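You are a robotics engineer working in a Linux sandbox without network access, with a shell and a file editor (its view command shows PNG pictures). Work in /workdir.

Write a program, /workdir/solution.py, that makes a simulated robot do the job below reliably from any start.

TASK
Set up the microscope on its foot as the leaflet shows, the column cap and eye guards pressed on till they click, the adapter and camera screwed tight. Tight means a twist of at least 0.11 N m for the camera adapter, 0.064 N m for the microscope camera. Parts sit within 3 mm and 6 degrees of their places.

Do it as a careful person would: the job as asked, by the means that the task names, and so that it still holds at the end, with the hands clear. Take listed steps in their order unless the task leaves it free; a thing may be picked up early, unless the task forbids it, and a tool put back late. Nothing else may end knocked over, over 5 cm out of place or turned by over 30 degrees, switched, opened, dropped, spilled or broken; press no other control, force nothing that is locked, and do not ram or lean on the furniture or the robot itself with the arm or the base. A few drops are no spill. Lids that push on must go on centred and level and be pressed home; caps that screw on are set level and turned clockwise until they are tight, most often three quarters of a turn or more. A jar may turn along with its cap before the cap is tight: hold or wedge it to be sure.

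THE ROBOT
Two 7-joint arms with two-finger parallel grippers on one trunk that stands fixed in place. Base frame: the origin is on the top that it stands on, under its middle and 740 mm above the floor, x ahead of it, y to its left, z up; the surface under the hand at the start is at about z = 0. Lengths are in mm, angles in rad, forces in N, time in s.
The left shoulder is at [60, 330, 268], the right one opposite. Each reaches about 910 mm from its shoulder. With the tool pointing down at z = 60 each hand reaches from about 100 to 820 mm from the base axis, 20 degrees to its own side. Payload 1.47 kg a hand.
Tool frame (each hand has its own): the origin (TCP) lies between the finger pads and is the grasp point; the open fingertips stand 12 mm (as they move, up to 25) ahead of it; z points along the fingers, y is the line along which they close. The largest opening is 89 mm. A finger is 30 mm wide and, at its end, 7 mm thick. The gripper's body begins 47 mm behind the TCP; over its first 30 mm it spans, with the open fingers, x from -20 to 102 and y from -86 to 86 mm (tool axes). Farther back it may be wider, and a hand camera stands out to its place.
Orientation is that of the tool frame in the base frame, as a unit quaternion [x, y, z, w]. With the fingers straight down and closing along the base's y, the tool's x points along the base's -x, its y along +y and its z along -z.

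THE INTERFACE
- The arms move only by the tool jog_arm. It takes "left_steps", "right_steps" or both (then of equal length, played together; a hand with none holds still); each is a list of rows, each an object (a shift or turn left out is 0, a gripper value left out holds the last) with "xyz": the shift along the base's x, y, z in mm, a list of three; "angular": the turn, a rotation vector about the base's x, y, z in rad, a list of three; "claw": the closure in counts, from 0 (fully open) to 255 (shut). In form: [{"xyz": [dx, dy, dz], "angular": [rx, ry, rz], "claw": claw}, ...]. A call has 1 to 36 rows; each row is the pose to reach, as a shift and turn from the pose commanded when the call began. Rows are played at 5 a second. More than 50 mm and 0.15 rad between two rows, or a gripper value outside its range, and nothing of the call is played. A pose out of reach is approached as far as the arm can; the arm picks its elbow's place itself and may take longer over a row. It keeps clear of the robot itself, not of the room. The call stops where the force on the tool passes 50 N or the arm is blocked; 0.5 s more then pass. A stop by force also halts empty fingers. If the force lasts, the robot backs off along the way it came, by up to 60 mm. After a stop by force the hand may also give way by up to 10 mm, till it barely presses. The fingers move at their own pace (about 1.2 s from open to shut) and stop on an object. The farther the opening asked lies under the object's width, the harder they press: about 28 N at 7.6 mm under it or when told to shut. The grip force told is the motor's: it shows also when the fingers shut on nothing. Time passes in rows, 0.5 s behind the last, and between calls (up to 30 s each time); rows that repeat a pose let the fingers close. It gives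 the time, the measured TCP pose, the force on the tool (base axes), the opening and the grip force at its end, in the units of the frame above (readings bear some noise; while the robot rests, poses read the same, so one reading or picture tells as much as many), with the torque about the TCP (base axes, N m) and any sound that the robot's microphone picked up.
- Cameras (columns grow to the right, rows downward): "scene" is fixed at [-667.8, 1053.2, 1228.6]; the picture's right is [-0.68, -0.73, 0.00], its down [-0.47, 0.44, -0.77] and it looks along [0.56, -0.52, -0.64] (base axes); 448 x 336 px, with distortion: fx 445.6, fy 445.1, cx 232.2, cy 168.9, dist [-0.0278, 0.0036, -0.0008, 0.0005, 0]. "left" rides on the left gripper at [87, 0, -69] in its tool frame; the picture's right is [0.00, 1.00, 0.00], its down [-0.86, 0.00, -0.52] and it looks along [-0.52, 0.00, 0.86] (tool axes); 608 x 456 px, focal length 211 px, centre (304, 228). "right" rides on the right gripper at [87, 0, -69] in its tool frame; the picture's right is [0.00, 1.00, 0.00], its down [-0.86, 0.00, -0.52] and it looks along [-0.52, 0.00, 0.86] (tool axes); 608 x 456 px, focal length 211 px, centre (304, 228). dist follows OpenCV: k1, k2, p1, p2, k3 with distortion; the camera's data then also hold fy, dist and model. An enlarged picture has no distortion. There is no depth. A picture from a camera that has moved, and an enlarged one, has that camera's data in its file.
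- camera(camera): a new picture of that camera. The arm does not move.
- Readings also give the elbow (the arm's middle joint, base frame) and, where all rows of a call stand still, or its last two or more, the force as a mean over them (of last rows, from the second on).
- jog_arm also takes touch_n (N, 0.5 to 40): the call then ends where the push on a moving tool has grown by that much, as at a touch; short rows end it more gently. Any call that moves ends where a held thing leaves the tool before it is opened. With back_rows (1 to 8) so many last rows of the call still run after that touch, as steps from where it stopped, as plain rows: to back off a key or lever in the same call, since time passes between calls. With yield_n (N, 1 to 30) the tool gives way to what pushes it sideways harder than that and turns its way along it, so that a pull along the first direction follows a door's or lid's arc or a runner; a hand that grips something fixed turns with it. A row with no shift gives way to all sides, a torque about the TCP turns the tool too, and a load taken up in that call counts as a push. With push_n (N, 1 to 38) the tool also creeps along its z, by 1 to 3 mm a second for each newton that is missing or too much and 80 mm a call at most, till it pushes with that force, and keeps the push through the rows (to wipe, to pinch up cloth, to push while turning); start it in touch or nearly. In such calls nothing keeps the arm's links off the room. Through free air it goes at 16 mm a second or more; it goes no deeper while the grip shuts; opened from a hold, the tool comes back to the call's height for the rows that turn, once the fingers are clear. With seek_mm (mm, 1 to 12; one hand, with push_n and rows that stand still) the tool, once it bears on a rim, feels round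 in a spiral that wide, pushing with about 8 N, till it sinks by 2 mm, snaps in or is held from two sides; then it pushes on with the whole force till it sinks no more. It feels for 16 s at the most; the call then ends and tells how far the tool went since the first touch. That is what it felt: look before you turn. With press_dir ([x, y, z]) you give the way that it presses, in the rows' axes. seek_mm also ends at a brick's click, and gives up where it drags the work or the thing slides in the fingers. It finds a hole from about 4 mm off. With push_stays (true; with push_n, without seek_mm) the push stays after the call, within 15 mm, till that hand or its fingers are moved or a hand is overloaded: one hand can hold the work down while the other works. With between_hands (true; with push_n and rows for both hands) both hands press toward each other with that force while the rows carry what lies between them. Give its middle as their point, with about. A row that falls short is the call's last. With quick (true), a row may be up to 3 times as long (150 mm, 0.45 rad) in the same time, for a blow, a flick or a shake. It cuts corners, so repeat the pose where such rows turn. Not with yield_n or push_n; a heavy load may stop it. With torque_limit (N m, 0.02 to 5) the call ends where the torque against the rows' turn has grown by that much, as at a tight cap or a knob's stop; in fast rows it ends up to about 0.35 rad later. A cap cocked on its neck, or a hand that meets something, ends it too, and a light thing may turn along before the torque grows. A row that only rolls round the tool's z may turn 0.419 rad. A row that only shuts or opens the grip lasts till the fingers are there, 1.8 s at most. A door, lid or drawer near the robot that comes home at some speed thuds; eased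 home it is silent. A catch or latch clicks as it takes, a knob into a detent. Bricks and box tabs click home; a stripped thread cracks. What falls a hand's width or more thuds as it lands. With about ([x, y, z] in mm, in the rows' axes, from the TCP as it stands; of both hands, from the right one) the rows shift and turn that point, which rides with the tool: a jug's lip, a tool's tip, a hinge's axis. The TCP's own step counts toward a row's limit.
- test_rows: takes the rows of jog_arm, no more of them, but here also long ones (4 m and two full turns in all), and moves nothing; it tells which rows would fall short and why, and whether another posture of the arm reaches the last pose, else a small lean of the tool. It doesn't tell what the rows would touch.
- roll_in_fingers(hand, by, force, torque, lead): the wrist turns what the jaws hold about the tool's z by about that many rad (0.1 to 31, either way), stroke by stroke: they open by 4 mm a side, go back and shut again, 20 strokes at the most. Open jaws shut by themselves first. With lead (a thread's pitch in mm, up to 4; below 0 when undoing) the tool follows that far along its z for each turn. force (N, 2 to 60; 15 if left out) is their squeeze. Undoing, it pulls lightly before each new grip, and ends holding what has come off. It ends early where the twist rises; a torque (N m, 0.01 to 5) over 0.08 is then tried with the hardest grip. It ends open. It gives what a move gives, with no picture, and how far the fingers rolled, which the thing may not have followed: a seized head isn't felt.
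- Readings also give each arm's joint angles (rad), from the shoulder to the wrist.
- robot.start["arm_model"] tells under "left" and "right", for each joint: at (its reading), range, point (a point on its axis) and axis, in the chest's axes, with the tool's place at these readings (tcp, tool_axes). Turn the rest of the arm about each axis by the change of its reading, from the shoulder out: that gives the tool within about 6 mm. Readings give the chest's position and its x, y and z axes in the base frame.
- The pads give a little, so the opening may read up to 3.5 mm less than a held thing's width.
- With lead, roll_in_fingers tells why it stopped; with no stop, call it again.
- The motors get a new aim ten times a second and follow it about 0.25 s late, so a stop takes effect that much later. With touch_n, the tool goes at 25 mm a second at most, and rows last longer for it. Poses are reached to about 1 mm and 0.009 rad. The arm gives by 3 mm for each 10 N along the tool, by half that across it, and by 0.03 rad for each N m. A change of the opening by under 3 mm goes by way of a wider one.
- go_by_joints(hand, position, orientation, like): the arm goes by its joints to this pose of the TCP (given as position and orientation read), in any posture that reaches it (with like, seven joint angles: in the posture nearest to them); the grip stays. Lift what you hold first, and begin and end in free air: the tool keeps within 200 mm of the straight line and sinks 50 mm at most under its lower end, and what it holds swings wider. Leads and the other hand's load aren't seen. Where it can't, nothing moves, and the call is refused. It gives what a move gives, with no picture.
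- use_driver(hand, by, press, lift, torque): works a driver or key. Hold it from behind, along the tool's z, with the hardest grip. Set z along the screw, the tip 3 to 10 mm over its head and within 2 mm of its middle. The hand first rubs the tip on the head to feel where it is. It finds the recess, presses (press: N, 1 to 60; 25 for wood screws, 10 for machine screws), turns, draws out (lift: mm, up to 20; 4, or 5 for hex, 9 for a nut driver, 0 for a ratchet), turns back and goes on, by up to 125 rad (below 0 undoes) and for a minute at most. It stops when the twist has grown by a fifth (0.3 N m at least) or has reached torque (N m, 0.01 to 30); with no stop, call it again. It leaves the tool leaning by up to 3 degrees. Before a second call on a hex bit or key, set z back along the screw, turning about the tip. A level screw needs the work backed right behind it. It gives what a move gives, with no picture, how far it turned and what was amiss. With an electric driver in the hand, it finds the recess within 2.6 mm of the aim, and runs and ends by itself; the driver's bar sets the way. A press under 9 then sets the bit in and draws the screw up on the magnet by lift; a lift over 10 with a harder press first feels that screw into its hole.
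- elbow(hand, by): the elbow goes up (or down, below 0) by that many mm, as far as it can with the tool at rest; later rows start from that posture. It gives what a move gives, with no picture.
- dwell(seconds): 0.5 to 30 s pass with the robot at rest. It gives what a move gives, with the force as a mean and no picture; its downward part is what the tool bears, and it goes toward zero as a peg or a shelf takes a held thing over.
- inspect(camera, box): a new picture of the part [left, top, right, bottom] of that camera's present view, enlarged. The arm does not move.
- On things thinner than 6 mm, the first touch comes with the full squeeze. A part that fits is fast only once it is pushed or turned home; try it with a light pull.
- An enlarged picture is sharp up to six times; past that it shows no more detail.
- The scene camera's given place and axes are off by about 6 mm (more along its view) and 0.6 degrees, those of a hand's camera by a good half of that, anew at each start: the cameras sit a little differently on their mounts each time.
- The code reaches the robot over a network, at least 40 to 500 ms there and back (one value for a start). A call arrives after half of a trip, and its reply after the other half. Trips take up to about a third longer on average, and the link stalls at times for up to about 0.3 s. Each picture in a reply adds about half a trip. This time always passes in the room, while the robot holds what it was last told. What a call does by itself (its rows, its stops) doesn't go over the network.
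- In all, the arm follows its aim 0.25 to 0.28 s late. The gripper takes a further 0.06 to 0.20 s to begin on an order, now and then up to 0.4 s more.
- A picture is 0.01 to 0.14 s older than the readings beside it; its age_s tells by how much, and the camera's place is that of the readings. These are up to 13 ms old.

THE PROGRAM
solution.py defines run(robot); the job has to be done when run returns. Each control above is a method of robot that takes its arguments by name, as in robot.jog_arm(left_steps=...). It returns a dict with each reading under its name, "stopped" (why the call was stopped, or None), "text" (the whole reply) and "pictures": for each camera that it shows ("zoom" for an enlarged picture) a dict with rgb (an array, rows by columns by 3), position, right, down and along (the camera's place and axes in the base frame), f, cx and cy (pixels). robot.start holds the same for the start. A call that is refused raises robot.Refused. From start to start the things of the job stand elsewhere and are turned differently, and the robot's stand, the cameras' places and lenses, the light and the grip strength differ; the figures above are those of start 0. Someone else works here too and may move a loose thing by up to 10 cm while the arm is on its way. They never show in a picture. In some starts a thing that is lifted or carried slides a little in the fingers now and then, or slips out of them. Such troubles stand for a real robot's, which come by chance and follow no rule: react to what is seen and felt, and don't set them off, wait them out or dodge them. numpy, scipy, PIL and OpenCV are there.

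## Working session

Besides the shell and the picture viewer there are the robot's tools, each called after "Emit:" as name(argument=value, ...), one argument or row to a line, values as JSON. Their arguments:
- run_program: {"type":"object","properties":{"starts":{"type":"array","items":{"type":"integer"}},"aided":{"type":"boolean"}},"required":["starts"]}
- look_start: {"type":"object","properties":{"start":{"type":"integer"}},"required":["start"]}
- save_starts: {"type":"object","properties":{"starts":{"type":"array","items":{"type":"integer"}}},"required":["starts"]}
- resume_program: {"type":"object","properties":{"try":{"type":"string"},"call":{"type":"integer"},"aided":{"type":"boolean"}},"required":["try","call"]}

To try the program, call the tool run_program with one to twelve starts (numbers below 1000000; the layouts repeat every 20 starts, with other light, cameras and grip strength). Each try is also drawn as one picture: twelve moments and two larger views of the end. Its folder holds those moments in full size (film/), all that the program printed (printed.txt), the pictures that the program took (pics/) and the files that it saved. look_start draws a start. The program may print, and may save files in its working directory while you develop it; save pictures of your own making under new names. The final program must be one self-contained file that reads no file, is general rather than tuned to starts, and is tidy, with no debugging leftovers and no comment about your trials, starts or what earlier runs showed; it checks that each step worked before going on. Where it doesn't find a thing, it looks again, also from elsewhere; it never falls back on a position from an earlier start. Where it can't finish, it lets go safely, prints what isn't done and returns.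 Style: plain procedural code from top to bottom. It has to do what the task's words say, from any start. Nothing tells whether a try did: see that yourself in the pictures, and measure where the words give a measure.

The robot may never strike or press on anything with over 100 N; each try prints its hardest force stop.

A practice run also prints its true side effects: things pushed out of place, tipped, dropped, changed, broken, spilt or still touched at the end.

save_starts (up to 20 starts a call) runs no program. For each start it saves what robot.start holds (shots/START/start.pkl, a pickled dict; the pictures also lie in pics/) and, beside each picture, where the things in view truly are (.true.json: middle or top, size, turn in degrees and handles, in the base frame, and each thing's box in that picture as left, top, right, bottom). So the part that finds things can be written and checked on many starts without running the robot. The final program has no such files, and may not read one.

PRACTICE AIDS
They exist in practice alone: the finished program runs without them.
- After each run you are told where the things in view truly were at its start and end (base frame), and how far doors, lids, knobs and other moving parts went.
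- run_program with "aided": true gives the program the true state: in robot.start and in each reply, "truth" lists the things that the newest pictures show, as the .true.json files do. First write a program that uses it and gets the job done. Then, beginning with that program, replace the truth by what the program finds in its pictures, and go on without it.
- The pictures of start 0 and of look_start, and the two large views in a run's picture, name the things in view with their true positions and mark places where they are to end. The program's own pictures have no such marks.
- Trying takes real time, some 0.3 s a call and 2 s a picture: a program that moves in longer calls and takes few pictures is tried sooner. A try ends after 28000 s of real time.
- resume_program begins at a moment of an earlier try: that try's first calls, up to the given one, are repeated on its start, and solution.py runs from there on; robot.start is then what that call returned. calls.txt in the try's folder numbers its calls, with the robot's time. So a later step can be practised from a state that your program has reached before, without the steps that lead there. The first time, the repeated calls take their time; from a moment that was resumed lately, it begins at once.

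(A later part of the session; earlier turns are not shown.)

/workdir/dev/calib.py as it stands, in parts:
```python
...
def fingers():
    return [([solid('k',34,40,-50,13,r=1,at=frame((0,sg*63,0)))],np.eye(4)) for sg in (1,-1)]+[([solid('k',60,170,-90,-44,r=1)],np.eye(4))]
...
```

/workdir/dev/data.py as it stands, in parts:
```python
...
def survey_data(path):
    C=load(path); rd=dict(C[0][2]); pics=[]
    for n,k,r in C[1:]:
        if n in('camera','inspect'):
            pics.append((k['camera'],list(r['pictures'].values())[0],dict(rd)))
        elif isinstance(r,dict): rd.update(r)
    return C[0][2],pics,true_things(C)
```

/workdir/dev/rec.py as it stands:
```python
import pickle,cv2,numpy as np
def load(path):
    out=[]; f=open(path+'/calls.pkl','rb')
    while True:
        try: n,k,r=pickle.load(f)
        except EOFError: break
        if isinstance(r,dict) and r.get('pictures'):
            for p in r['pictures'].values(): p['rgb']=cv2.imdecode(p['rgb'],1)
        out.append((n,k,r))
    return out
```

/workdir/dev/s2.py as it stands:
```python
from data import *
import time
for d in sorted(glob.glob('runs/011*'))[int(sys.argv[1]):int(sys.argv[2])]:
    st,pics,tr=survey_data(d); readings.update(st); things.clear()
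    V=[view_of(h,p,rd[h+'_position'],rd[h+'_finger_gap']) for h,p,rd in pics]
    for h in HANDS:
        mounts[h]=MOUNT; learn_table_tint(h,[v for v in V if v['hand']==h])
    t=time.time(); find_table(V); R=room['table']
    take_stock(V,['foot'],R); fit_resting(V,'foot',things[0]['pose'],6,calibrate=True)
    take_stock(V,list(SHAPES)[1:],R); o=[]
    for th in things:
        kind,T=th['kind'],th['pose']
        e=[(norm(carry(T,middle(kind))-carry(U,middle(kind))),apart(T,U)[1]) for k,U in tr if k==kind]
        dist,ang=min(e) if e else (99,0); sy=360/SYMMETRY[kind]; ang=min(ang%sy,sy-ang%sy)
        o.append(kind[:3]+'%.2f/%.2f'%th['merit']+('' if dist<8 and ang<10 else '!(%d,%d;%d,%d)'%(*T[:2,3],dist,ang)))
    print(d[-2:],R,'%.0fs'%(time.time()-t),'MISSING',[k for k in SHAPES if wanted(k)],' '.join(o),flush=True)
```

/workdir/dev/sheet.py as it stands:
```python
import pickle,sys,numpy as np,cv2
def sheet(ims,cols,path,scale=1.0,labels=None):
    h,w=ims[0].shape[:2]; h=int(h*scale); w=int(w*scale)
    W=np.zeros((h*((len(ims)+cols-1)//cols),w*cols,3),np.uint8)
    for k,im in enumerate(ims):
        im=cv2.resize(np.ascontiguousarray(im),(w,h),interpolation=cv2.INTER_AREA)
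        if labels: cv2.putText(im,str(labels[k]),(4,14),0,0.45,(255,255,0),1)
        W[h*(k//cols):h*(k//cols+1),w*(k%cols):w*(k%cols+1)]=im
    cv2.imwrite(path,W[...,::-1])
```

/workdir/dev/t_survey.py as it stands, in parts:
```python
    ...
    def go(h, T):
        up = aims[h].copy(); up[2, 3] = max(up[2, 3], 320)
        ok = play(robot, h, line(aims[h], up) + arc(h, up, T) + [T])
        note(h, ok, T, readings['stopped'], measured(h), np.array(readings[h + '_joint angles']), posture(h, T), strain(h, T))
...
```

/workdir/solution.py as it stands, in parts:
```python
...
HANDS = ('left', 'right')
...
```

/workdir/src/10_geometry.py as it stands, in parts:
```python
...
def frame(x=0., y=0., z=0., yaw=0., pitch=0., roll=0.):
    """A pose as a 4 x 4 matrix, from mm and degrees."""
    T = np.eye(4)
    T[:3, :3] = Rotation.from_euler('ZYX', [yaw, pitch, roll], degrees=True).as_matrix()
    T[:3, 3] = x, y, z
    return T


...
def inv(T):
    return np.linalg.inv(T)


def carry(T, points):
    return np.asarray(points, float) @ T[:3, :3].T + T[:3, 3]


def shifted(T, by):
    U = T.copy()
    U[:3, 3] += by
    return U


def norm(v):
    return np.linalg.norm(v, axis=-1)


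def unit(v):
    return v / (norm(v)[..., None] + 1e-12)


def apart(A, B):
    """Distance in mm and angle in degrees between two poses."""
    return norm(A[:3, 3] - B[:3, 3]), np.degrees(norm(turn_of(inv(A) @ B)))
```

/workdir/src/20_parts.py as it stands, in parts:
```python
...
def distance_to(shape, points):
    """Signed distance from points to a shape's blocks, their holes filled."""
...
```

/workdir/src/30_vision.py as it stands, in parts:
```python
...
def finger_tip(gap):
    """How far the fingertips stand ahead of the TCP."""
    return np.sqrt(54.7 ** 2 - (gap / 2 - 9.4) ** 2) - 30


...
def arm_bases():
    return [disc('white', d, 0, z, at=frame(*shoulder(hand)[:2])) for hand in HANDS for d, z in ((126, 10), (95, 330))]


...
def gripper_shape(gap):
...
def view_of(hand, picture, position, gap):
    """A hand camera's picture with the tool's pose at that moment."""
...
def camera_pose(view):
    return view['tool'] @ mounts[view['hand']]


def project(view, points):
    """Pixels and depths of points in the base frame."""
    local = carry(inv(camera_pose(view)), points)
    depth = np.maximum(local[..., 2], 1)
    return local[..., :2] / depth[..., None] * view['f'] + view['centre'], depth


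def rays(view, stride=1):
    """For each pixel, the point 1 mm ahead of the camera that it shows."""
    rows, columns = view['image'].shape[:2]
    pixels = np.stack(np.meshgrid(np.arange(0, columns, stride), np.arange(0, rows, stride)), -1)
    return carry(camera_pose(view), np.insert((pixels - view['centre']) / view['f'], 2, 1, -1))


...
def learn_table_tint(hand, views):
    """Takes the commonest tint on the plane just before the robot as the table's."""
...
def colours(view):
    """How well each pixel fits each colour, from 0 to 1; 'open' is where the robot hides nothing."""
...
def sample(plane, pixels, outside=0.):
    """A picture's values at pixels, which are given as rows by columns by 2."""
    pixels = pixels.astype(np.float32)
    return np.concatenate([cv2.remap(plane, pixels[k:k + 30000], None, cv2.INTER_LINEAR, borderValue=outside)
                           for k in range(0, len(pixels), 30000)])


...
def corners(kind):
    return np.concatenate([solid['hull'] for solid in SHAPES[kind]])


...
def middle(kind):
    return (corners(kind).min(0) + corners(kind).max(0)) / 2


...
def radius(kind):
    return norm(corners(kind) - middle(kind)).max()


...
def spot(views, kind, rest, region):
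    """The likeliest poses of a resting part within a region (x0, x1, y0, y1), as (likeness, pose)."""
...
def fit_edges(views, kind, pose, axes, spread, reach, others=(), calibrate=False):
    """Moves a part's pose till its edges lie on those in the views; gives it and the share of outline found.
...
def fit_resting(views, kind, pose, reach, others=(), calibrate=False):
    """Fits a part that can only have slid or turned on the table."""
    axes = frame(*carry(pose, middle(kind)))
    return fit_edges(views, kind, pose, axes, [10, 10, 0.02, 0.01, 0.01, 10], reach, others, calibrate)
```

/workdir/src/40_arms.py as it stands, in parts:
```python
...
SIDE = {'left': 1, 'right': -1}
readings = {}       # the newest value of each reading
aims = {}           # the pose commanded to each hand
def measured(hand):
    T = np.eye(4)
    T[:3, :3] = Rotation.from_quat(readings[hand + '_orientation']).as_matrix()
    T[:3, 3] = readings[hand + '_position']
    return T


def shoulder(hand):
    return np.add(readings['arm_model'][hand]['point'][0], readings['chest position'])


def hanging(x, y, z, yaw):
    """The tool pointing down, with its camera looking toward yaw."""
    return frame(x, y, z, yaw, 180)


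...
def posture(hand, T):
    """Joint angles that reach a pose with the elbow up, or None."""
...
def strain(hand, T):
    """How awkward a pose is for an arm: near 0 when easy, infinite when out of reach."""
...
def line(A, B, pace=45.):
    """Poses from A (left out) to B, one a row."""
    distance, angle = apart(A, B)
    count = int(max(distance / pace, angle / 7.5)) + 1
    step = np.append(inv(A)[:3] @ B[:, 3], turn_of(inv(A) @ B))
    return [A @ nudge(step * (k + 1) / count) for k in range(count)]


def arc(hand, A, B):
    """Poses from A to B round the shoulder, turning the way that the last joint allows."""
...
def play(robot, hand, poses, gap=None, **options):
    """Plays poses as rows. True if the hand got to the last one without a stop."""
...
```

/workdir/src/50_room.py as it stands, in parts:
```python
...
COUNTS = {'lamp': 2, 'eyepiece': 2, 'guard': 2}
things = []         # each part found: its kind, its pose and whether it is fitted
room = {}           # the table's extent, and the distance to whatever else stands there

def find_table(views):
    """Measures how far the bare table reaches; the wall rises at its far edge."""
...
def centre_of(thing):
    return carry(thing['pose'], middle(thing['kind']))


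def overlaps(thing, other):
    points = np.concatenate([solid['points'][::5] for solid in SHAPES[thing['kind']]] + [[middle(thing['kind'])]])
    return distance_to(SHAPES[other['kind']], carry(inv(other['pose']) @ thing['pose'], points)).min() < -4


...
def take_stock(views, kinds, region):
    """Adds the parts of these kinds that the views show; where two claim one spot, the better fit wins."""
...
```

```bash
cd /workdir
python - <<'E'
p='src/50_room.py'; s=open(p).read()
s=s.replace("""    points = np.concatenate([solid['points'][::5] for solid in SHAPES[thing['kind']]] + [[middle(thing['kind'])]])
    return distance_to(SHAPES[other['kind']], carry(inv(other['pose']) @ thing['pose'], points)).min() < -4
""","""    points = carry(thing['pose'], np.vstack([skin(SHAPES[thing['kind']]), middle(thing['kind'])]))
    return distance_to(SHAPES[other['kind']], carry(inv(other['pose']), points)).min() < -4
""")
s=s.replace("def overlaps(",'''def skin(shape):
    """Sparse points along the edges of a shape."""
    return np.concatenate([solid['points'][::7] for solid in shape])


def overlaps(''')
s=s.replace("the table's extent, and the distance to whatever else stands there","the table's extent, and the heights of whatever else stands on it")
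s=s.replace("things = [] ","GRID = np.stack(np.meshgrid(np.arange(-250, 900, 10.), np.arange(-1000, 1000, 10.), indexing='ij'), -1)\nthings = [] ")
s+='''
def map_clutter(views):
    """Heights of all that is not a known part: space where no view sees the table behind it."""
    levels = np.arange(10, 300, 14.)
    space = np.stack(np.broadcast_arrays(GRID[..., :1], GRID[..., 1:], levels), -1).reshape(-1, len(levels), 3)
    free, foreign = 0, 0
    for view in views:
        fits, eye, ahead = colours(view), camera_pose(view)[:3, 3], rays(view)
        x, y, _ = np.moveaxis(eye + (ahead - eye) * eye[2] / np.maximum(eye[2] - ahead[..., 2:], 1e-3), 2, 0)
        strange = fits['open'] * (1 - fits['table']) * (x > room['table'][0]) * (y > room['table'][2])
        for thing in things:
            for solid in SHAPES[thing['kind']]:
                pixels, depth = project(view, carry(thing['pose'], solid['hull']))
                if depth.min() > 20:
                    cv2.fillConvexPoly(strange, cv2.convexHull(np.int32(pixels)), 0)
        pixels, _ = project(view, space)
        free = free + (sample(cv2.erode(fits['table'] * fits['open'], np.ones((3, 3))), pixels) > 0.5)
        foreign = foreign + (sample(cv2.erode(strange, np.ones((5, 5))), pixels) > 0.7)
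    solid = np.logical_and.accumulate(free == 0, 1) & (foreign >= 2)
    room['clutter'] = (solid * (levels + 7)).max(1).reshape(GRID.shape[:2])


def cell_of(points):
    cells = np.clip(np.round((points[..., :2] - GRID[0, 0]) / 10), 0, np.array(GRID.shape[:2]) - 1).astype(int)
    return cells[..., 0], cells[..., 1]


def skyline(ignore):
    """Heights of the known parts and the arms' bases, widened by a margin."""
    heights = np.zeros(GRID.shape[:2], np.float32)
    hulls = [carry(thing['pose'], solid['hull']) for thing in things if thing is not ignore for solid in SHAPES[thing['kind']]]
    for hull in sorted(hulls + [solid['hull'] for solid in arm_bases()], key=lambda hull: hull[:, 2].max()):
        cv2.fillConvexPoly(heights, cv2.convexHull(np.int32(np.column_stack(cell_of(hull)[::-1]))), hull[:, 2].max())
    return cv2.dilate(heights, np.ones((3, 3)))


def clearance(shape, pose, obstacles):
    """The least distance from a shape to the given things, the arms' bases and the wall."""
    points = carry(pose, skin(shape))
    least = min(room['table'][1] - points[:, 0].max(), distance_to(arm_bases(), points).min())
    for thing in obstacles:
        if norm(points - centre_of(thing)).min() < radius(thing['kind']) + 40:
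            other = SHAPES[thing['kind']]
            least = min(least, distance_to(other, carry(inv(thing['pose']), points)).min(),
                        distance_to(shape, carry(inv(pose) @ thing['pose'], skin(other))).min())
    return least


def clutter_cost(points):
    """Grows with how deep points lie in the clutter."""
    depth = room['clutter'][cell_of(points)] - points[..., 2]
    return float(np.sqrt(np.clip(depth, 0, 60).mean(-1)).max())

'''
open(p,'w').write(s)
E
cat > src/60_plan.py <<'E'

# ------------------------------------------------------------------ choosing grips and ways

# Where a part can be gripped: the yaw of the line of closing, the width there, the point between
# the pads, and the lowest level on the part that the fingers may reach down to.
GRIPS = {'clamp': [(90, 54, (0, 0, 8), 4.5)],
         'board': [(90, 30, (0, 0, 1.5), 0.3)],
         'lamp': [(90, 31.4, (2, 0, 17), 9)],
         'column': [(90, 26, (0, 0, 166), 145), (0, 36, (0, 0, 166), 145)],
         'sleeve': [(0, 46.8, (0, 0, 30), 25), (90, 36.8, (0, 0, 30), 25)],
         'bracket': [(0, 75.4, (0, -47, 26), 10)],
         'cap': [(0, 30, (0, 0, 8), 3)],
         'zoom': [(0, 54, (0, 0, 72), 58), (90, 56, (0, 0, 74), 62)],
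         'head': [(0, 54, (0, 19, 34), 20)],
         'eyepiece': [(0, 30, (0, 0, 33), 23)],
         'guard': [(0, 35, (0, 0, 8), 3)],
         'adapter': [(0, 32, (0, 0, 21), 12)],
         'camera': [(0, 46, (0, 0, 27), 16)]}
SPARE = 14          # how much wider than a part the fingers open


def grips_of(kind):
    """The ways to hold a part, the plainest first; each has the tool's pose in the part's frame."""
    grips = []
    for rank, (yaw, width, point, lowest) in enumerate(GRIPS[kind]):
        for flip, tilt in itertools.product((90, 270)[:1 + SYMMETRY[kind] % 2], (0, 15, -15, 30, -30, 45, -45)):
            lean = np.radians(abs(tilt))
            bite = (point[2] - lowest - 16 * np.sin(lean)) / np.cos(lean)
            if bite > -2:
                tool = frame(*point, yaw + flip, 180 + tilt) @ frame(z=min(bite, 20) - finger_tip(width))
                grips.append({'tool': tool, 'width': width, 'cost': rank * 0.2 + abs(tilt) / 10})
    return sorted(grips, key=lambda grip: grip['cost'])


def alike(kind, pose):
    """All poses in which a part looks as it does in this one."""
    return [pose @ frame(yaw=yaw) for yaw in np.arange(0, 360, 360 / SYMMETRY[kind])]


def stance_cost(hand, tool, gap, back, obstacles, limit=np.inf):
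    """What speaks against a hand coming in to this pose from back (a shift), with its fingers this far apart."""
    shape = gripper_shape(round(gap))
    points = carry(tool, skin(shape))
    cost = clutter_cost(np.array([points, points + back / 2]))
    if points[:, 2].min() < 1 or cost > limit:
        return np.inf
    cost += max(strain(hand, tool), strain(hand, shifted(tool, back)))
    if cost > limit:
        return np.inf
    least = min(clearance(shape, shifted(tool, share * back), obstacles) for share in (0, 0.3, 0.6, 1))
    return cost + 3 * max(0, 1 - least / 8) ** 2 if least > 0.2 else np.inf


def best_stance(hand, kind, pose, grip, back, obstacles, limit):
    """The cost and the part's pose, among its like poses, for the easiest use of a grip."""
    best = np.inf, None
    for twin in alike(kind, pose):
        cost = stance_cost(hand, twin @ grip['tool'], min(89, grip['width'] + SPARE), back, obstacles, min(limit, best[0]))
        if cost < best[0]:
            best = cost, twin
    return best


def rise_for(thing):
    """The shift from a grip to where the fingers stand clear over the part."""
    return np.array([0, 0, 45 if thing['kind'] == 'column' else 75.])


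def plan_carry(thing, goal, depth, hands=HANDS):
    """The easiest hand and grip to take a part and bring it in along the goal's axis from depth away."""
    kind, others = thing['kind'], [other for other in things if other is not thing]
    best = {'cost': np.inf}
    for grip, hand in itertools.product(grips_of(kind), hands):
        base = grip['cost'] + norm(centre_of(thing) - shoulder(hand)) / 5000
        if base >= best['cost']:
            continue
        taking, start = best_stance(hand, kind, thing['pose'], grip, rise_for(thing), others, best['cost'] - base)
        if base + taking < best['cost']:
            giving, end = best_stance(hand, kind, goal, grip, goal[:3, 2] * depth, others, best['cost'] - base - taking)
            if base + taking + giving < best['cost']:
                best = dict(grip, cost=base + taking + giving, hand=hand, start=start, end=end)
    return best


def raised(hand, T, height):
    """A pose lifted to a height, and drawn toward the shoulder as far as the arm needs."""
    T = shifted(T, [0, 0, max(0, height - T[2, 3])])
    inward = unit((shoulder(hand) - T[:3, 3]) * [1, 1, 0])
    for _ in range(8):
        if posture(hand, T) is not None and posture(hand, T)[3] > 0.75:
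            break
        T = shifted(T, 20 * inward)
    return T


def route(hand, goal, load=None):
    """Poses that take a hand up, over all in the way and down to the goal; load is the part that it holds."""
    start = aims[hand]
    points = skin(gripper_shape(round(readings[hand + '_finger_gap'])))
    if load:
        points = np.vstack([points, carry(load['held'], skin(SHAPES[load['kind']]))])
    heights = skyline(load)
    lowest = max(start[2, 3], goal[2, 3])
    best = np.inf, None
    for height, (pull_a, pull_b) in itertools.product(np.arange(lowest, max(lowest + 1, 480), 35), ((0, 0), (1, 0), (0, 1))):
        cost = (height - lowest) / 300 + 0.3 * (pull_a + pull_b)
        if cost >= best[0]:
            continue
        up, over = raised(hand, start, height), raised(hand, goal, height)
        a, b = (shifted(T, [-pull * max(0, T[0, 3] - 350) / 2, 0, 0]) for T, pull in ((up, pull_a), (over, pull_b)))
        across = line(up, a) + arc(hand, a, b) + line(b, over)
        swept = np.array([carry(T, points) for T in across])
        overlap = heights[cell_of(swept)] + 20 - swept[..., 2]
        cost += max(0, overlap.max()) / 4 + max(0, swept[..., 0].max() - room['table'][1]) / 4
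        cost += 2 * clutter_cost(swept - [0, 0, 20]) + 0.5 * np.mean([clutter_cost(one - [0, 0, 20]) for one in swept])
        if cost < best[0]:
            best = cost, line(start, up) + across + line(over, goal)
    return best[1]

E
cat > src/70_job.py <<'E'

# ------------------------------------------------------------------ looking

def travel(robot, hand, goal, gap=None, load=None):
    """Takes a hand to a goal, the other hand being parked first. True if it got there."""
    other = HANDS[1 - HANDS.index(hand)]
    if apart(aims[other], parking(other))[0] > 20:
        play(robot, other, route(other, parking(other)))
    arrived = play(robot, hand, route(hand, goal, load), gap)
    note('travel', hand, goal, arrived, readings['stopped'], measured(hand)[:3, 3] - goal[:3, 3], np.array(readings[hand + '_joint angles']))
    return arrived


def parking(hand):
    return hanging(240, SIDE[hand] * 620, 340, -SIDE[hand] * 90)


def look(robot, hand, points=None):
    """A view from a hand's camera, enlarged to the given points."""
    view = {'hand': hand, 'tool': measured(hand), 'f': robot.start['pictures'][hand]['f'], 'centre': np.array([303.5, 227.5])}
    size = np.array([304., 228.])
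    centre, half = size, size
    if points is not None:
        pixels = np.clip(project(view, points)[0], 0, 2 * size)
        half = size * np.clip((np.ptp(pixels, axis=0) / 2 + 14) / size, 1 / 6, 1).max()
        centre = np.clip((pixels.min(0) + pixels.max(0)) / 2, half, 2 * size - half)
    picture = robot.inspect(camera=hand, box=np.append(centre - half, centre + half).tolist())['pictures']['zoom']
    return view_of(hand, picture, readings[hand + '_position'], readings[hand + '_finger_gap'])


def bounds(kind, pose):
    return carry(pose, corners(kind))


def neighbours(thing):
    return [(other['kind'], other['pose']) for other in things
            if other is not thing and norm(centre_of(other) - centre_of(thing)) < 260]


def survey(robot):
    """Pictures of the whole table from both hands."""
    views = []
    for hand in HANDS:
        high = shifted(aims[hand], [0, 0, max(0, 320 - aims[hand][2, 3])])
        play(robot, hand, line(aims[hand], high) + arc(hand, high, parking(hand)), 89)
        views.append(look(robot, hand))
    for hand in HANDS:
        side = SIDE[hand]
        for x, y, yaw in ((300, 243, -90), (490, 137, 90), (490, 487, 90)):
            goal = hanging(x, side * y, 320, side * yaw)
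            play(robot, hand, arc(hand, aims[hand], goal) + [goal])
            views.append(look(robot, hand))
        if hand == HANDS[0]:
            play(robot, hand, arc(hand, aims[hand], parking(hand)))
    return views


def viewpoints(hand, point, height):
    """Poses from which a hand's camera looks at a point, with their costs, easiest first."""
    options = []
    for yaw, away in itertools.product(range(0, 360, 30), (0, 80, 160)):
        tool = hanging(point[0], point[1], height, yaw) @ frame(away - 20)
        cost = stance_cost(hand, tool, 89, np.zeros(3), things) + away / 200
        if cost < 4:
            options.append((cost, tool))
    return sorted(options, key=lambda option: option[0])


def calibrate(robot, foot):
    """Finds how the cameras sit on their mounts, from views of the foot from several sides."""
    views = []
    for hand in HANDS[::-1]:
        options, taken = viewpoints(hand, centre_of(foot), 215), []
        for _ in range(3 if options else 0):
            tool = min(options, key=lambda option: option[0] + 2 * sum(1 + option[1][:3, 0] @ T[:3, 0] for T in taken))[1]
            taken.append(tool)
            if travel(robot, hand, tool):
                play(robot, hand, [tool])
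                views.append(look(robot, hand, bounds('foot', foot['pose'])))
    foot['pose'], support = fit_resting(views, 'foot', foot['pose'], 7, calibrate=True)
    note('calibrated', foot['pose'], support, [inv(MOUNT) @ mounts[hand] for hand in HANDS])
    return support > 0.5


# ------------------------------------------------------------------ handling

def grip_to(robot, hand, gap):
    play(robot, hand, [aims[hand]], gap)


def holding(plan):
    return -4 < readings[plan['hand'] + '_finger_gap'] - plan['width'] < 2.5


def take(robot, thing, plan):
    """Looks at a part from just above it, grips it and lifts it. True if the hand holds it."""
    hand, kind, gap = plan['hand'], thing['kind'], min(89, plan['width'] + SPARE)
    above = shifted(plan['start'] @ plan['tool'], rise_for(thing))
    if not travel(robot, hand, above, gap):
        return False
    play(robot, hand, [above])
    view = look(robot, hand, bounds(kind, plan['start']))
    pose, support = fit_resting([view], kind, plan['start'], 6, neighbours(thing))
    note('seen', kind, pose, support, apart(pose, plan['start']))
    thing['pose'] = pose
    tool = pose @ plan['tool']
    above = shifted(tool, rise_for(thing))
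    if not play(robot, hand, [above] + line(above, tool, 5), touch_n=6):
        note('touched', readings['stopped'], measured(hand)[:3, 3] - tool[:3, 3])
        play(robot, hand, line(aims[hand], above))
        return False
    note('down', measured(hand)[:3, 3] - tool[:3, 3])
    grip_to(robot, hand, 0)
    note('gripped', readings[hand + '_finger_gap'], readings[hand + '_grasp_force'], np.array(readings[hand + '_ft_force']))
    thing['held'] = inv(plan['tool'])
    if not holding(plan):
        grip_to(robot, hand, gap)
        play(robot, hand, line(aims[hand], above))
        return False
    play(robot, hand, line(tool, shifted(tool, [0, 0, 30]), 12))
    return holding(plan)


def fit_held(view, thing):
    """Measures how a part lies between the fingers."""
    axes = view['tool'] @ frame(z=12)
    pose, support = fit_edges([view], thing['kind'], view['tool'] @ thing['held'], axes, [4, 0.3, 4, 0.2, 5, 0.3], 4)
    note('held', inv(view['tool']) @ pose @ inv(thing['held']), support)
    thing['held'] = inv(view['tool']) @ pose
    return support


def fit_fitted(view, thing, others, spread):
    """Measures a part of the assembly, which may be a little off in any way."""
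    axes = thing['pose'] @ frame(*middle(thing['kind']))
    return fit_edges([view], thing['kind'], thing['pose'], axes, spread, 3, others)


def put(robot, thing, plan, step, parent):
    """Brings a held part to its seat, presses it home and lets go."""
    hand, kind = plan['hand'], thing['kind']
    seat = inv(parent['pose']) @ plan['end']
    back = frame(z=step['depth'] + 12)
    travel(robot, hand, plan['end'] @ back @ plan['tool'], load=thing)
    if not holding(plan):
        note('LOST', readings[hand + '_finger_gap'])
        return False
    play(robot, hand, [aims[hand]])
    mouth = carry(plan['end'] @ back, corners(kind) * [1.3, 1.3, 0] - [0, 0, 20])
    view = look(robot, hand, np.vstack([bounds(kind, measured(hand) @ thing['held']), mouth]))
    fit_held(view, thing)
    thing['pose'] = view['tool'] @ thing['held']
    pose, support = fit_fitted(view, parent, neighbours(parent), [1, 1, 0.3, 0.1, 0.1, 0.5])
    note('parent', parent['kind'], inv(parent['pose']) @ pose, support)
    end = parent['pose'] @ seat
    axis = end[:3, 2]
    home = end @ inv(thing['held'])

    def left_to_go(tag):
        off = carry(inv(end), (measured(hand) @ thing['held'])[:3, 3])
        note(tag, off, np.array(readings[hand + '_ft_force']) @ end[:3, :3], np.array(readings[hand + '_wrist_torque']) @ end[:3, :3],
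             readings[hand + '_finger_gap'], readings['text'].split('chest axes')[-1].split('\n', 1)[-1].replace('\n', ' | ')[:260])
        return off[2]

    start = shifted(home, axis * (step['depth'] + 4))
    play(robot, hand, line(aims[hand], start, 6) + [start])
    left_to_go('aligned')
    stop = shifted(home, axis * step.get('short', -2))
    entered = shifted(home, axis * max(step['depth'] - 5, step.get('short', -2)))
    play(robot, hand, line(start, entered, 1.5) + line(entered, stop, 5), touch_n=6)
    left_to_go('touch')
    if 'short' not in step:
        play(robot, hand, [aims[hand]] * 8, push_n=step['force'], press_dir=(-axis).tolist())
        if left_to_go('push') > 2 and 'torque' not in step:
            play(robot, hand, [aims[hand]] * 4, push_n=step['force'], press_dir=(-axis).tolist(), seek_mm=3)
            left_to_go('seek')
    if 'torque' in step:
        for _ in range(3):
            room_left = readings[hand + " joints allow a turn about the tool's z of"]
            note(room_left)
            turn = min(room_left[0] - 0.15, 2.7)
            rows = [aims[hand] @ frame(yaw=np.degrees(a)) for a in np.linspace(0, turn, 20)]
            free = play(robot, hand, rows, push_n=4, torque_limit=step['torque'])
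            left_to_go('turn')
            if readings['stopped'] or turn < 2.7:
                break
    thing['pose'], thing['fitted'] = parent['pose'] @ step['seat'], True
    aims[hand] = measured(hand)
    grip_to(robot, hand, min(89, plan['width'] + 10))
    left_to_go('open')
    play(robot, hand, line(aims[hand], shifted(aims[hand], axis * 60), 12) + [shifted(aims[hand], axis * 60)])
    view = look(robot, hand, bounds(kind, thing['pose']))
    pose, support = fit_fitted(view, thing, neighbours(thing), [1, 1, 2, 1, 1, 2])
    note('placed', kind, inv(thing['pose']) @ pose, support)
    return True


STEPS = [{'kind': 'clamp', 'on': 0, 'seat': frame(0, -15, 18), 'depth': 2, 'force': 10},
         {'kind': 'board', 'on': 1, 'seat': frame(z=12.5), 'depth': 2.5, 'force': 5},
         {'kind': 'lamp', 'on': 0, 'seat': frame(-64, -15, 18), 'depth': 13.3, 'force': 15},
         {'kind': 'lamp', 'on': 0, 'seat': frame(64, -15, 18, 180), 'depth': 13.3, 'force': 15},
         {'kind': 'column', 'on': 0, 'seat': frame(0, 80, 18), 'depth': 60, 'force': 15},
         {'kind': 'sleeve', 'on': 5, 'seat': frame(z=60), 'depth': 134, 'force': 10, 'short': 48},
         {'kind': 'bracket', 'on': 5, 'seat': frame(z=96), 'depth': 98, 'force': 15},
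         {'kind': 'cap', 'on': 5, 'seat': frame(z=184), 'depth': 10, 'force': 25},
         {'kind': 'zoom', 'on': 7, 'seat': frame(0, -95, -12.5), 'depth': 31, 'force': 12},
         {'kind': 'head', 'on': 9, 'seat': frame(z=83), 'depth': 13, 'force': 12},
         {'kind': 'eyepiece', 'on': 10, 'seat': TUBES[0] @ frame(z=-18.3), 'depth': 18.3, 'force': 12},
         {'kind': 'eyepiece', 'on': 10, 'seat': TUBES[1] @ frame(z=-18.3), 'depth': 18.3, 'force': 12},
         {'kind': 'guard', 'on': 11, 'seat': frame(z=43.9), 'depth': 5.5, 'force': 20},
         {'kind': 'guard', 'on': 12, 'seat': frame(z=43.9), 'depth': 5.5, 'force': 20},
         {'kind': 'adapter', 'on': 10, 'seat': frame(0, 22.4, 47.8), 'depth': 7.2, 'force': 5, 'torque': 0.15},
         {'kind': 'camera', 'on': 15, 'seat': frame(z=30), 'depth': 4.5, 'force': 5, 'torque': 0.09}]


def run(robot):
    readings.update(robot.start)
    for hand in HANDS:
        aims[hand], mounts[hand] = measured(hand), MOUNT
    views = survey(robot)
    for hand in HANDS:
        learn_table_tint(hand, [view for view in views if view['hand'] == hand])
    find_table(views)
    foot = {'kind': 'foot', 'pose': spot(views, 'foot', np.eye(4), room['table'])[0][1], 'fitted': True}
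    foot['pose'], _ = fit_resting(views, 'foot', foot['pose'], 7, calibrate=True)
    things.append(foot)
    map_clutter(views)
    calibrate(robot, foot)
    take_stock(views, list(GRIPS), room['table'])
    map_clutter(views)
    note(room['table'], [(thing['kind'], thing['pose'], thing.get('merit')) for thing in things])
    built = [foot]
    for step in STEPS:
        parent = built[step['on']]
        for attempt in range(3):
            loose = [thing for thing in things if thing['kind'] == step['kind'] and not thing['fitted']]
            short = step.get('short', 0)
            goal = parent['pose'] @ step['seat'] @ frame(z=short)
            plans = [(plan_carry(thing, goal, step['depth'] + 12 - short), thing) for thing in loose]
            plan, thing = min(plans, key=lambda entry: entry[0]['cost'], default=({'cost': np.inf}, None))
            note('PLAN', step['kind'], plan['cost'], plan.get('hand'), plan.get('tool'))
            if plan['cost'] == np.inf:
                return
            plan['end'] = plan['end'] @ frame(z=-short)
            if take(robot, thing, plan):
                break
        else:
            return
        if not put(robot, thing, plan, step, parent):
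            return
        built.append(thing)
    travel(robot, 'left', parking('left'))
E
cat > dev/s4.py <<'E'
from data import *
import time,cProfile,pstats
def note(*a): pass
d=sys.argv[1]
st,pics,tr=survey_data(d); readings.update(st)
V=[view_of(h,p,rd[h+'_position'],rd[h+'_finger_gap']) for h,p,rd in pics]
for h in HANDS:
    mounts[h]=MOUNT; learn_table_tint(h,[v for v in V if v['hand']==h]); aims[h]=parking(h)
find_table(V); things[:]=[dict(kind=k,pose=T,fitted=k=='foot') for k,T in tr]
foot=[t for t in things if t['kind']=='foot'][0]; fit_resting(V,'foot',foot['pose'],6,calibrate=True)
t=time.time(); map_clutter(V); print('clutter',time.time()-t)
im=np.dstack([np.sqrt(room['clutter']/300)*255,np.sqrt(skyline(None)/300)*255,0*room['clutter']]).astype(np.uint8)[::-1,::-1]
cv2.imwrite(sys.argv[2],cv2.resize(im,None,fx=4,fy=4,interpolation=0)[...,::-1])
built=[foot]
for step in STEPS:
    parent=built[step['on']]; t=time.time()
    loose = [thing for thing in things if thing['kind'] == step['kind'] and not thing['fitted']]
    if not loose: print('none',step['kind']); break
    short = step.get('short', 0); goal = parent['pose'] @ step['seat'] @ frame(z=short)
    plan,thing=min([(plan_carry(thing, goal, step['depth'] + 12 - short), thing) for thing in loose],key=lambda e:e[0]['cost'])
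    print(step['kind'],round(plan['cost'],2),plan.get('hand'),'tilt %.0f'%np.degrees(np.arccos(-plan['tool'][2,2])) if 'tool' in plan else '','%.1fs'%(time.time()-t),end='; ')
    thing['pose']=parent['pose']@step['seat']; thing['fitted']=True; built.append(thing)
E
export OPENBLAS_NUM_THREADS=1; python dev/s4.py runs/011_start22 v/a.png > /tmp/a.txt 2>&1 & python dev/s4.py runs/011_start36 v/b.png; wait; cat /tmp/a.txt;  python -c "
import cv2,numpy as np; cv2.imwrite('v/o.png',np.hstack([cv2.imread('v/a.png'),cv2.imread('v/b.png')]))"
```

```text
clutter 0.9250905513763428
clamp inf None  0.7s; board inf None  0.4s; lamp 2.59 left tilt 15 3.9s; lamp 1.26 left tilt 0 0.3s; column 0.11 left tilt 0 0.3s; sleeve 1.06 left tilt 0 0.6s; bracket 0.14 left tilt 0 0.3s; cap 0.14 left tilt 0 2.4s; zoom 2.46 right tilt 15 1.1s; head 1.31 right tilt 0 0.4s; eyepiece 0.13 right tilt 0 13.8s; eyepiece 3.43 left tilt 30 10.3s; guard 1.78 left tilt 15 18.9s; guard inf None  7.7s; adapter 0.45 right tilt 0 2.0s; camera 0.35 right tilt 0 0.3s; clutter 0.8105072975158691
clamp inf None  1.3s; board inf None  0.6s; lamp 0.54 left tilt 0 0.8s; lamp 0.75 left tilt 0 0.4s; column 0.47 left tilt 0 0.2s; sleeve 1.2 right tilt 0 0.4s; bracket inf None  1.4s; cap 0.14 left tilt 0 2.0s; zoom 0.14 left tilt 0 0.2s; head 2.82 right tilt 0 0.3s; eyepiece 1.23 right tilt 0 15.7s; eyepiece 5.11 right tilt 45 12.6s; guard 0.65 right tilt 0 18.6s; guard inf None  16.2s; adapter 1.51 right tilt 0 2.0s; camera 0.14 left tilt 0 0.3s; 
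```

```bash
cd /workdir && ls -la . src dev && wc -l src/*.py dev/*.py
```

```text
.:
total 52
drwxr-xr-x  9 agent agent 4096 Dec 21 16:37 .
drwxr-xr-x 22 root  root  4096 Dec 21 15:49 ..
drwxr-xr-x  2 agent agent 4096 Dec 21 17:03 dev
drwxr-xr-x  2 agent agent 4096 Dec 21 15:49 pics
drwxr-xr-x 23 agent agent 4096 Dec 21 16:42 runs
drwxr-xr-x 22 agent agent 4096 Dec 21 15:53 shots
-rw-r--r--  1 agent agent 8831 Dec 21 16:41 solution.py
drwxr-xr-x  2 agent agent 4096 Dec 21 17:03 src
drwxr-xr-x  3 agent agent 4096 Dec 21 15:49 start0
drwxr-xr-x  2 agent agent 4096 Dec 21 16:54 v

dev:
total 164
drwxr-xr-x 2 agent agent  4096 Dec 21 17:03 .
drwxr-xr-x 9 agent agent  4096 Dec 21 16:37 ..
-rw-r--r-- 1 agent agent  1873 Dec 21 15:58 base0.py
-rw-r--r-- 1 agent agent  1052 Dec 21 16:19 c1.py
-rw-r--r-- 1 agent agent  2958 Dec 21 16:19 c2.py
-rw-r--r-- 1 agent agent   962 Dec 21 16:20 c3.py
-rw-r--r-- 1 agent agent  1282 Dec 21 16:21 c4.py
-rw-r--r-- 1 agent agent   338 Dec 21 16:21 c5.py
-rw-r--r-- 1 agent agent   780 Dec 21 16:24 c6.py
-rw-r--r-- 1 agent agent   604 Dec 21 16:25 c7.py
-rw-r--r-- 1 agent agent  1372 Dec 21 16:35 c8.py
-rw-r--r-- 1 agent agent  4832 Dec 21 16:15 calib.py
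-rw-r--r-- 1 agent agent   293 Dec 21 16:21 cams0.pkl
-rw-r--r-- 1 agent agent  1362 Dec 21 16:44 data.py
-rw-r--r-- 1 agent agent  6266 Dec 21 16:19 geo.py
-rw-r--r-- 1 agent agent  1255 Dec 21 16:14 grid.py
-rw-r--r-- 1 agent agent  1775 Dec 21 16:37 hook.py
-rw-r--r-- 1 agent agent 49627 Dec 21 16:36 layouts.pkl
-rw-r--r-- 1 agent agent  4279 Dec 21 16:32 models0.py
-rw-r--r-- 1 agent agent   345 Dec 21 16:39 rec.py
-rw-r--r-- 1 agent agent  2791 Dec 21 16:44 s1.py
-rw-r--r-- 1 agent agent  1010 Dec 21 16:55 s2.py
-rw-r--r-- 1 agent agent   990 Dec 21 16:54 s3.py
-rw-r--r-- 1 agent agent  1464 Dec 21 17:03 s4.py
-rw-r--r-- 1 agent agent   494 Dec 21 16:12 sheet.py
-rw-r--r-- 1 agent agent   747 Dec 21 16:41 t_survey.py

src:
total 76
drwxr-xr-x 2 agent agent  4096 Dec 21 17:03 .
drwxr-xr-x 9 agent agent  4096 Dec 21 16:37 ..
-rw-r--r-- 1 agent agent  1178 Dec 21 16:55 10_geometry.py
-rw-r--r-- 1 agent agent  6535 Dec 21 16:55 20_parts.py
-rw-r--r-- 1 agent agent 18777 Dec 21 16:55 30_vision.py
-rw-r--r-- 1 agent agent  5122 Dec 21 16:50 40_arms.py
-rw-r--r-- 1 agent agent  5021 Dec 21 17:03 50_room.py
-rw-r--r-- 1 agent agent  5882 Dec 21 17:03 60_plan.py
-rw-r--r-- 1 agent agent 12236 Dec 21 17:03 70_job.py
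   56 src/10_geometry.py
  109 src/20_parts.py
  350 src/30_vision.py
  127 src/40_arms.py
  103 src/50_room.py
  119 src/60_plan.py
  252 src/70_job.py
   35 dev/base0.py
   15 dev/c1.py
   52 dev/c2.py
   12 dev/c3.py
   18 dev/c4.py
    4 dev/c5.py
   12 dev/c6.py
   11 dev/c7.py
   24 dev/c8.py
   87 dev/calib.py
   23 dev/data.py
  130 dev/geo.py
   21 dev/grid.py
   36 dev/hook.py
   56 dev/models0.py
   10 dev/rec.py
   42 dev/s1.py
   16 dev/s2.py
   16 dev/s3.py
   22 dev/s4.py
    9 dev/sheet.py
   17 dev/t_survey.py
 1784 total
```

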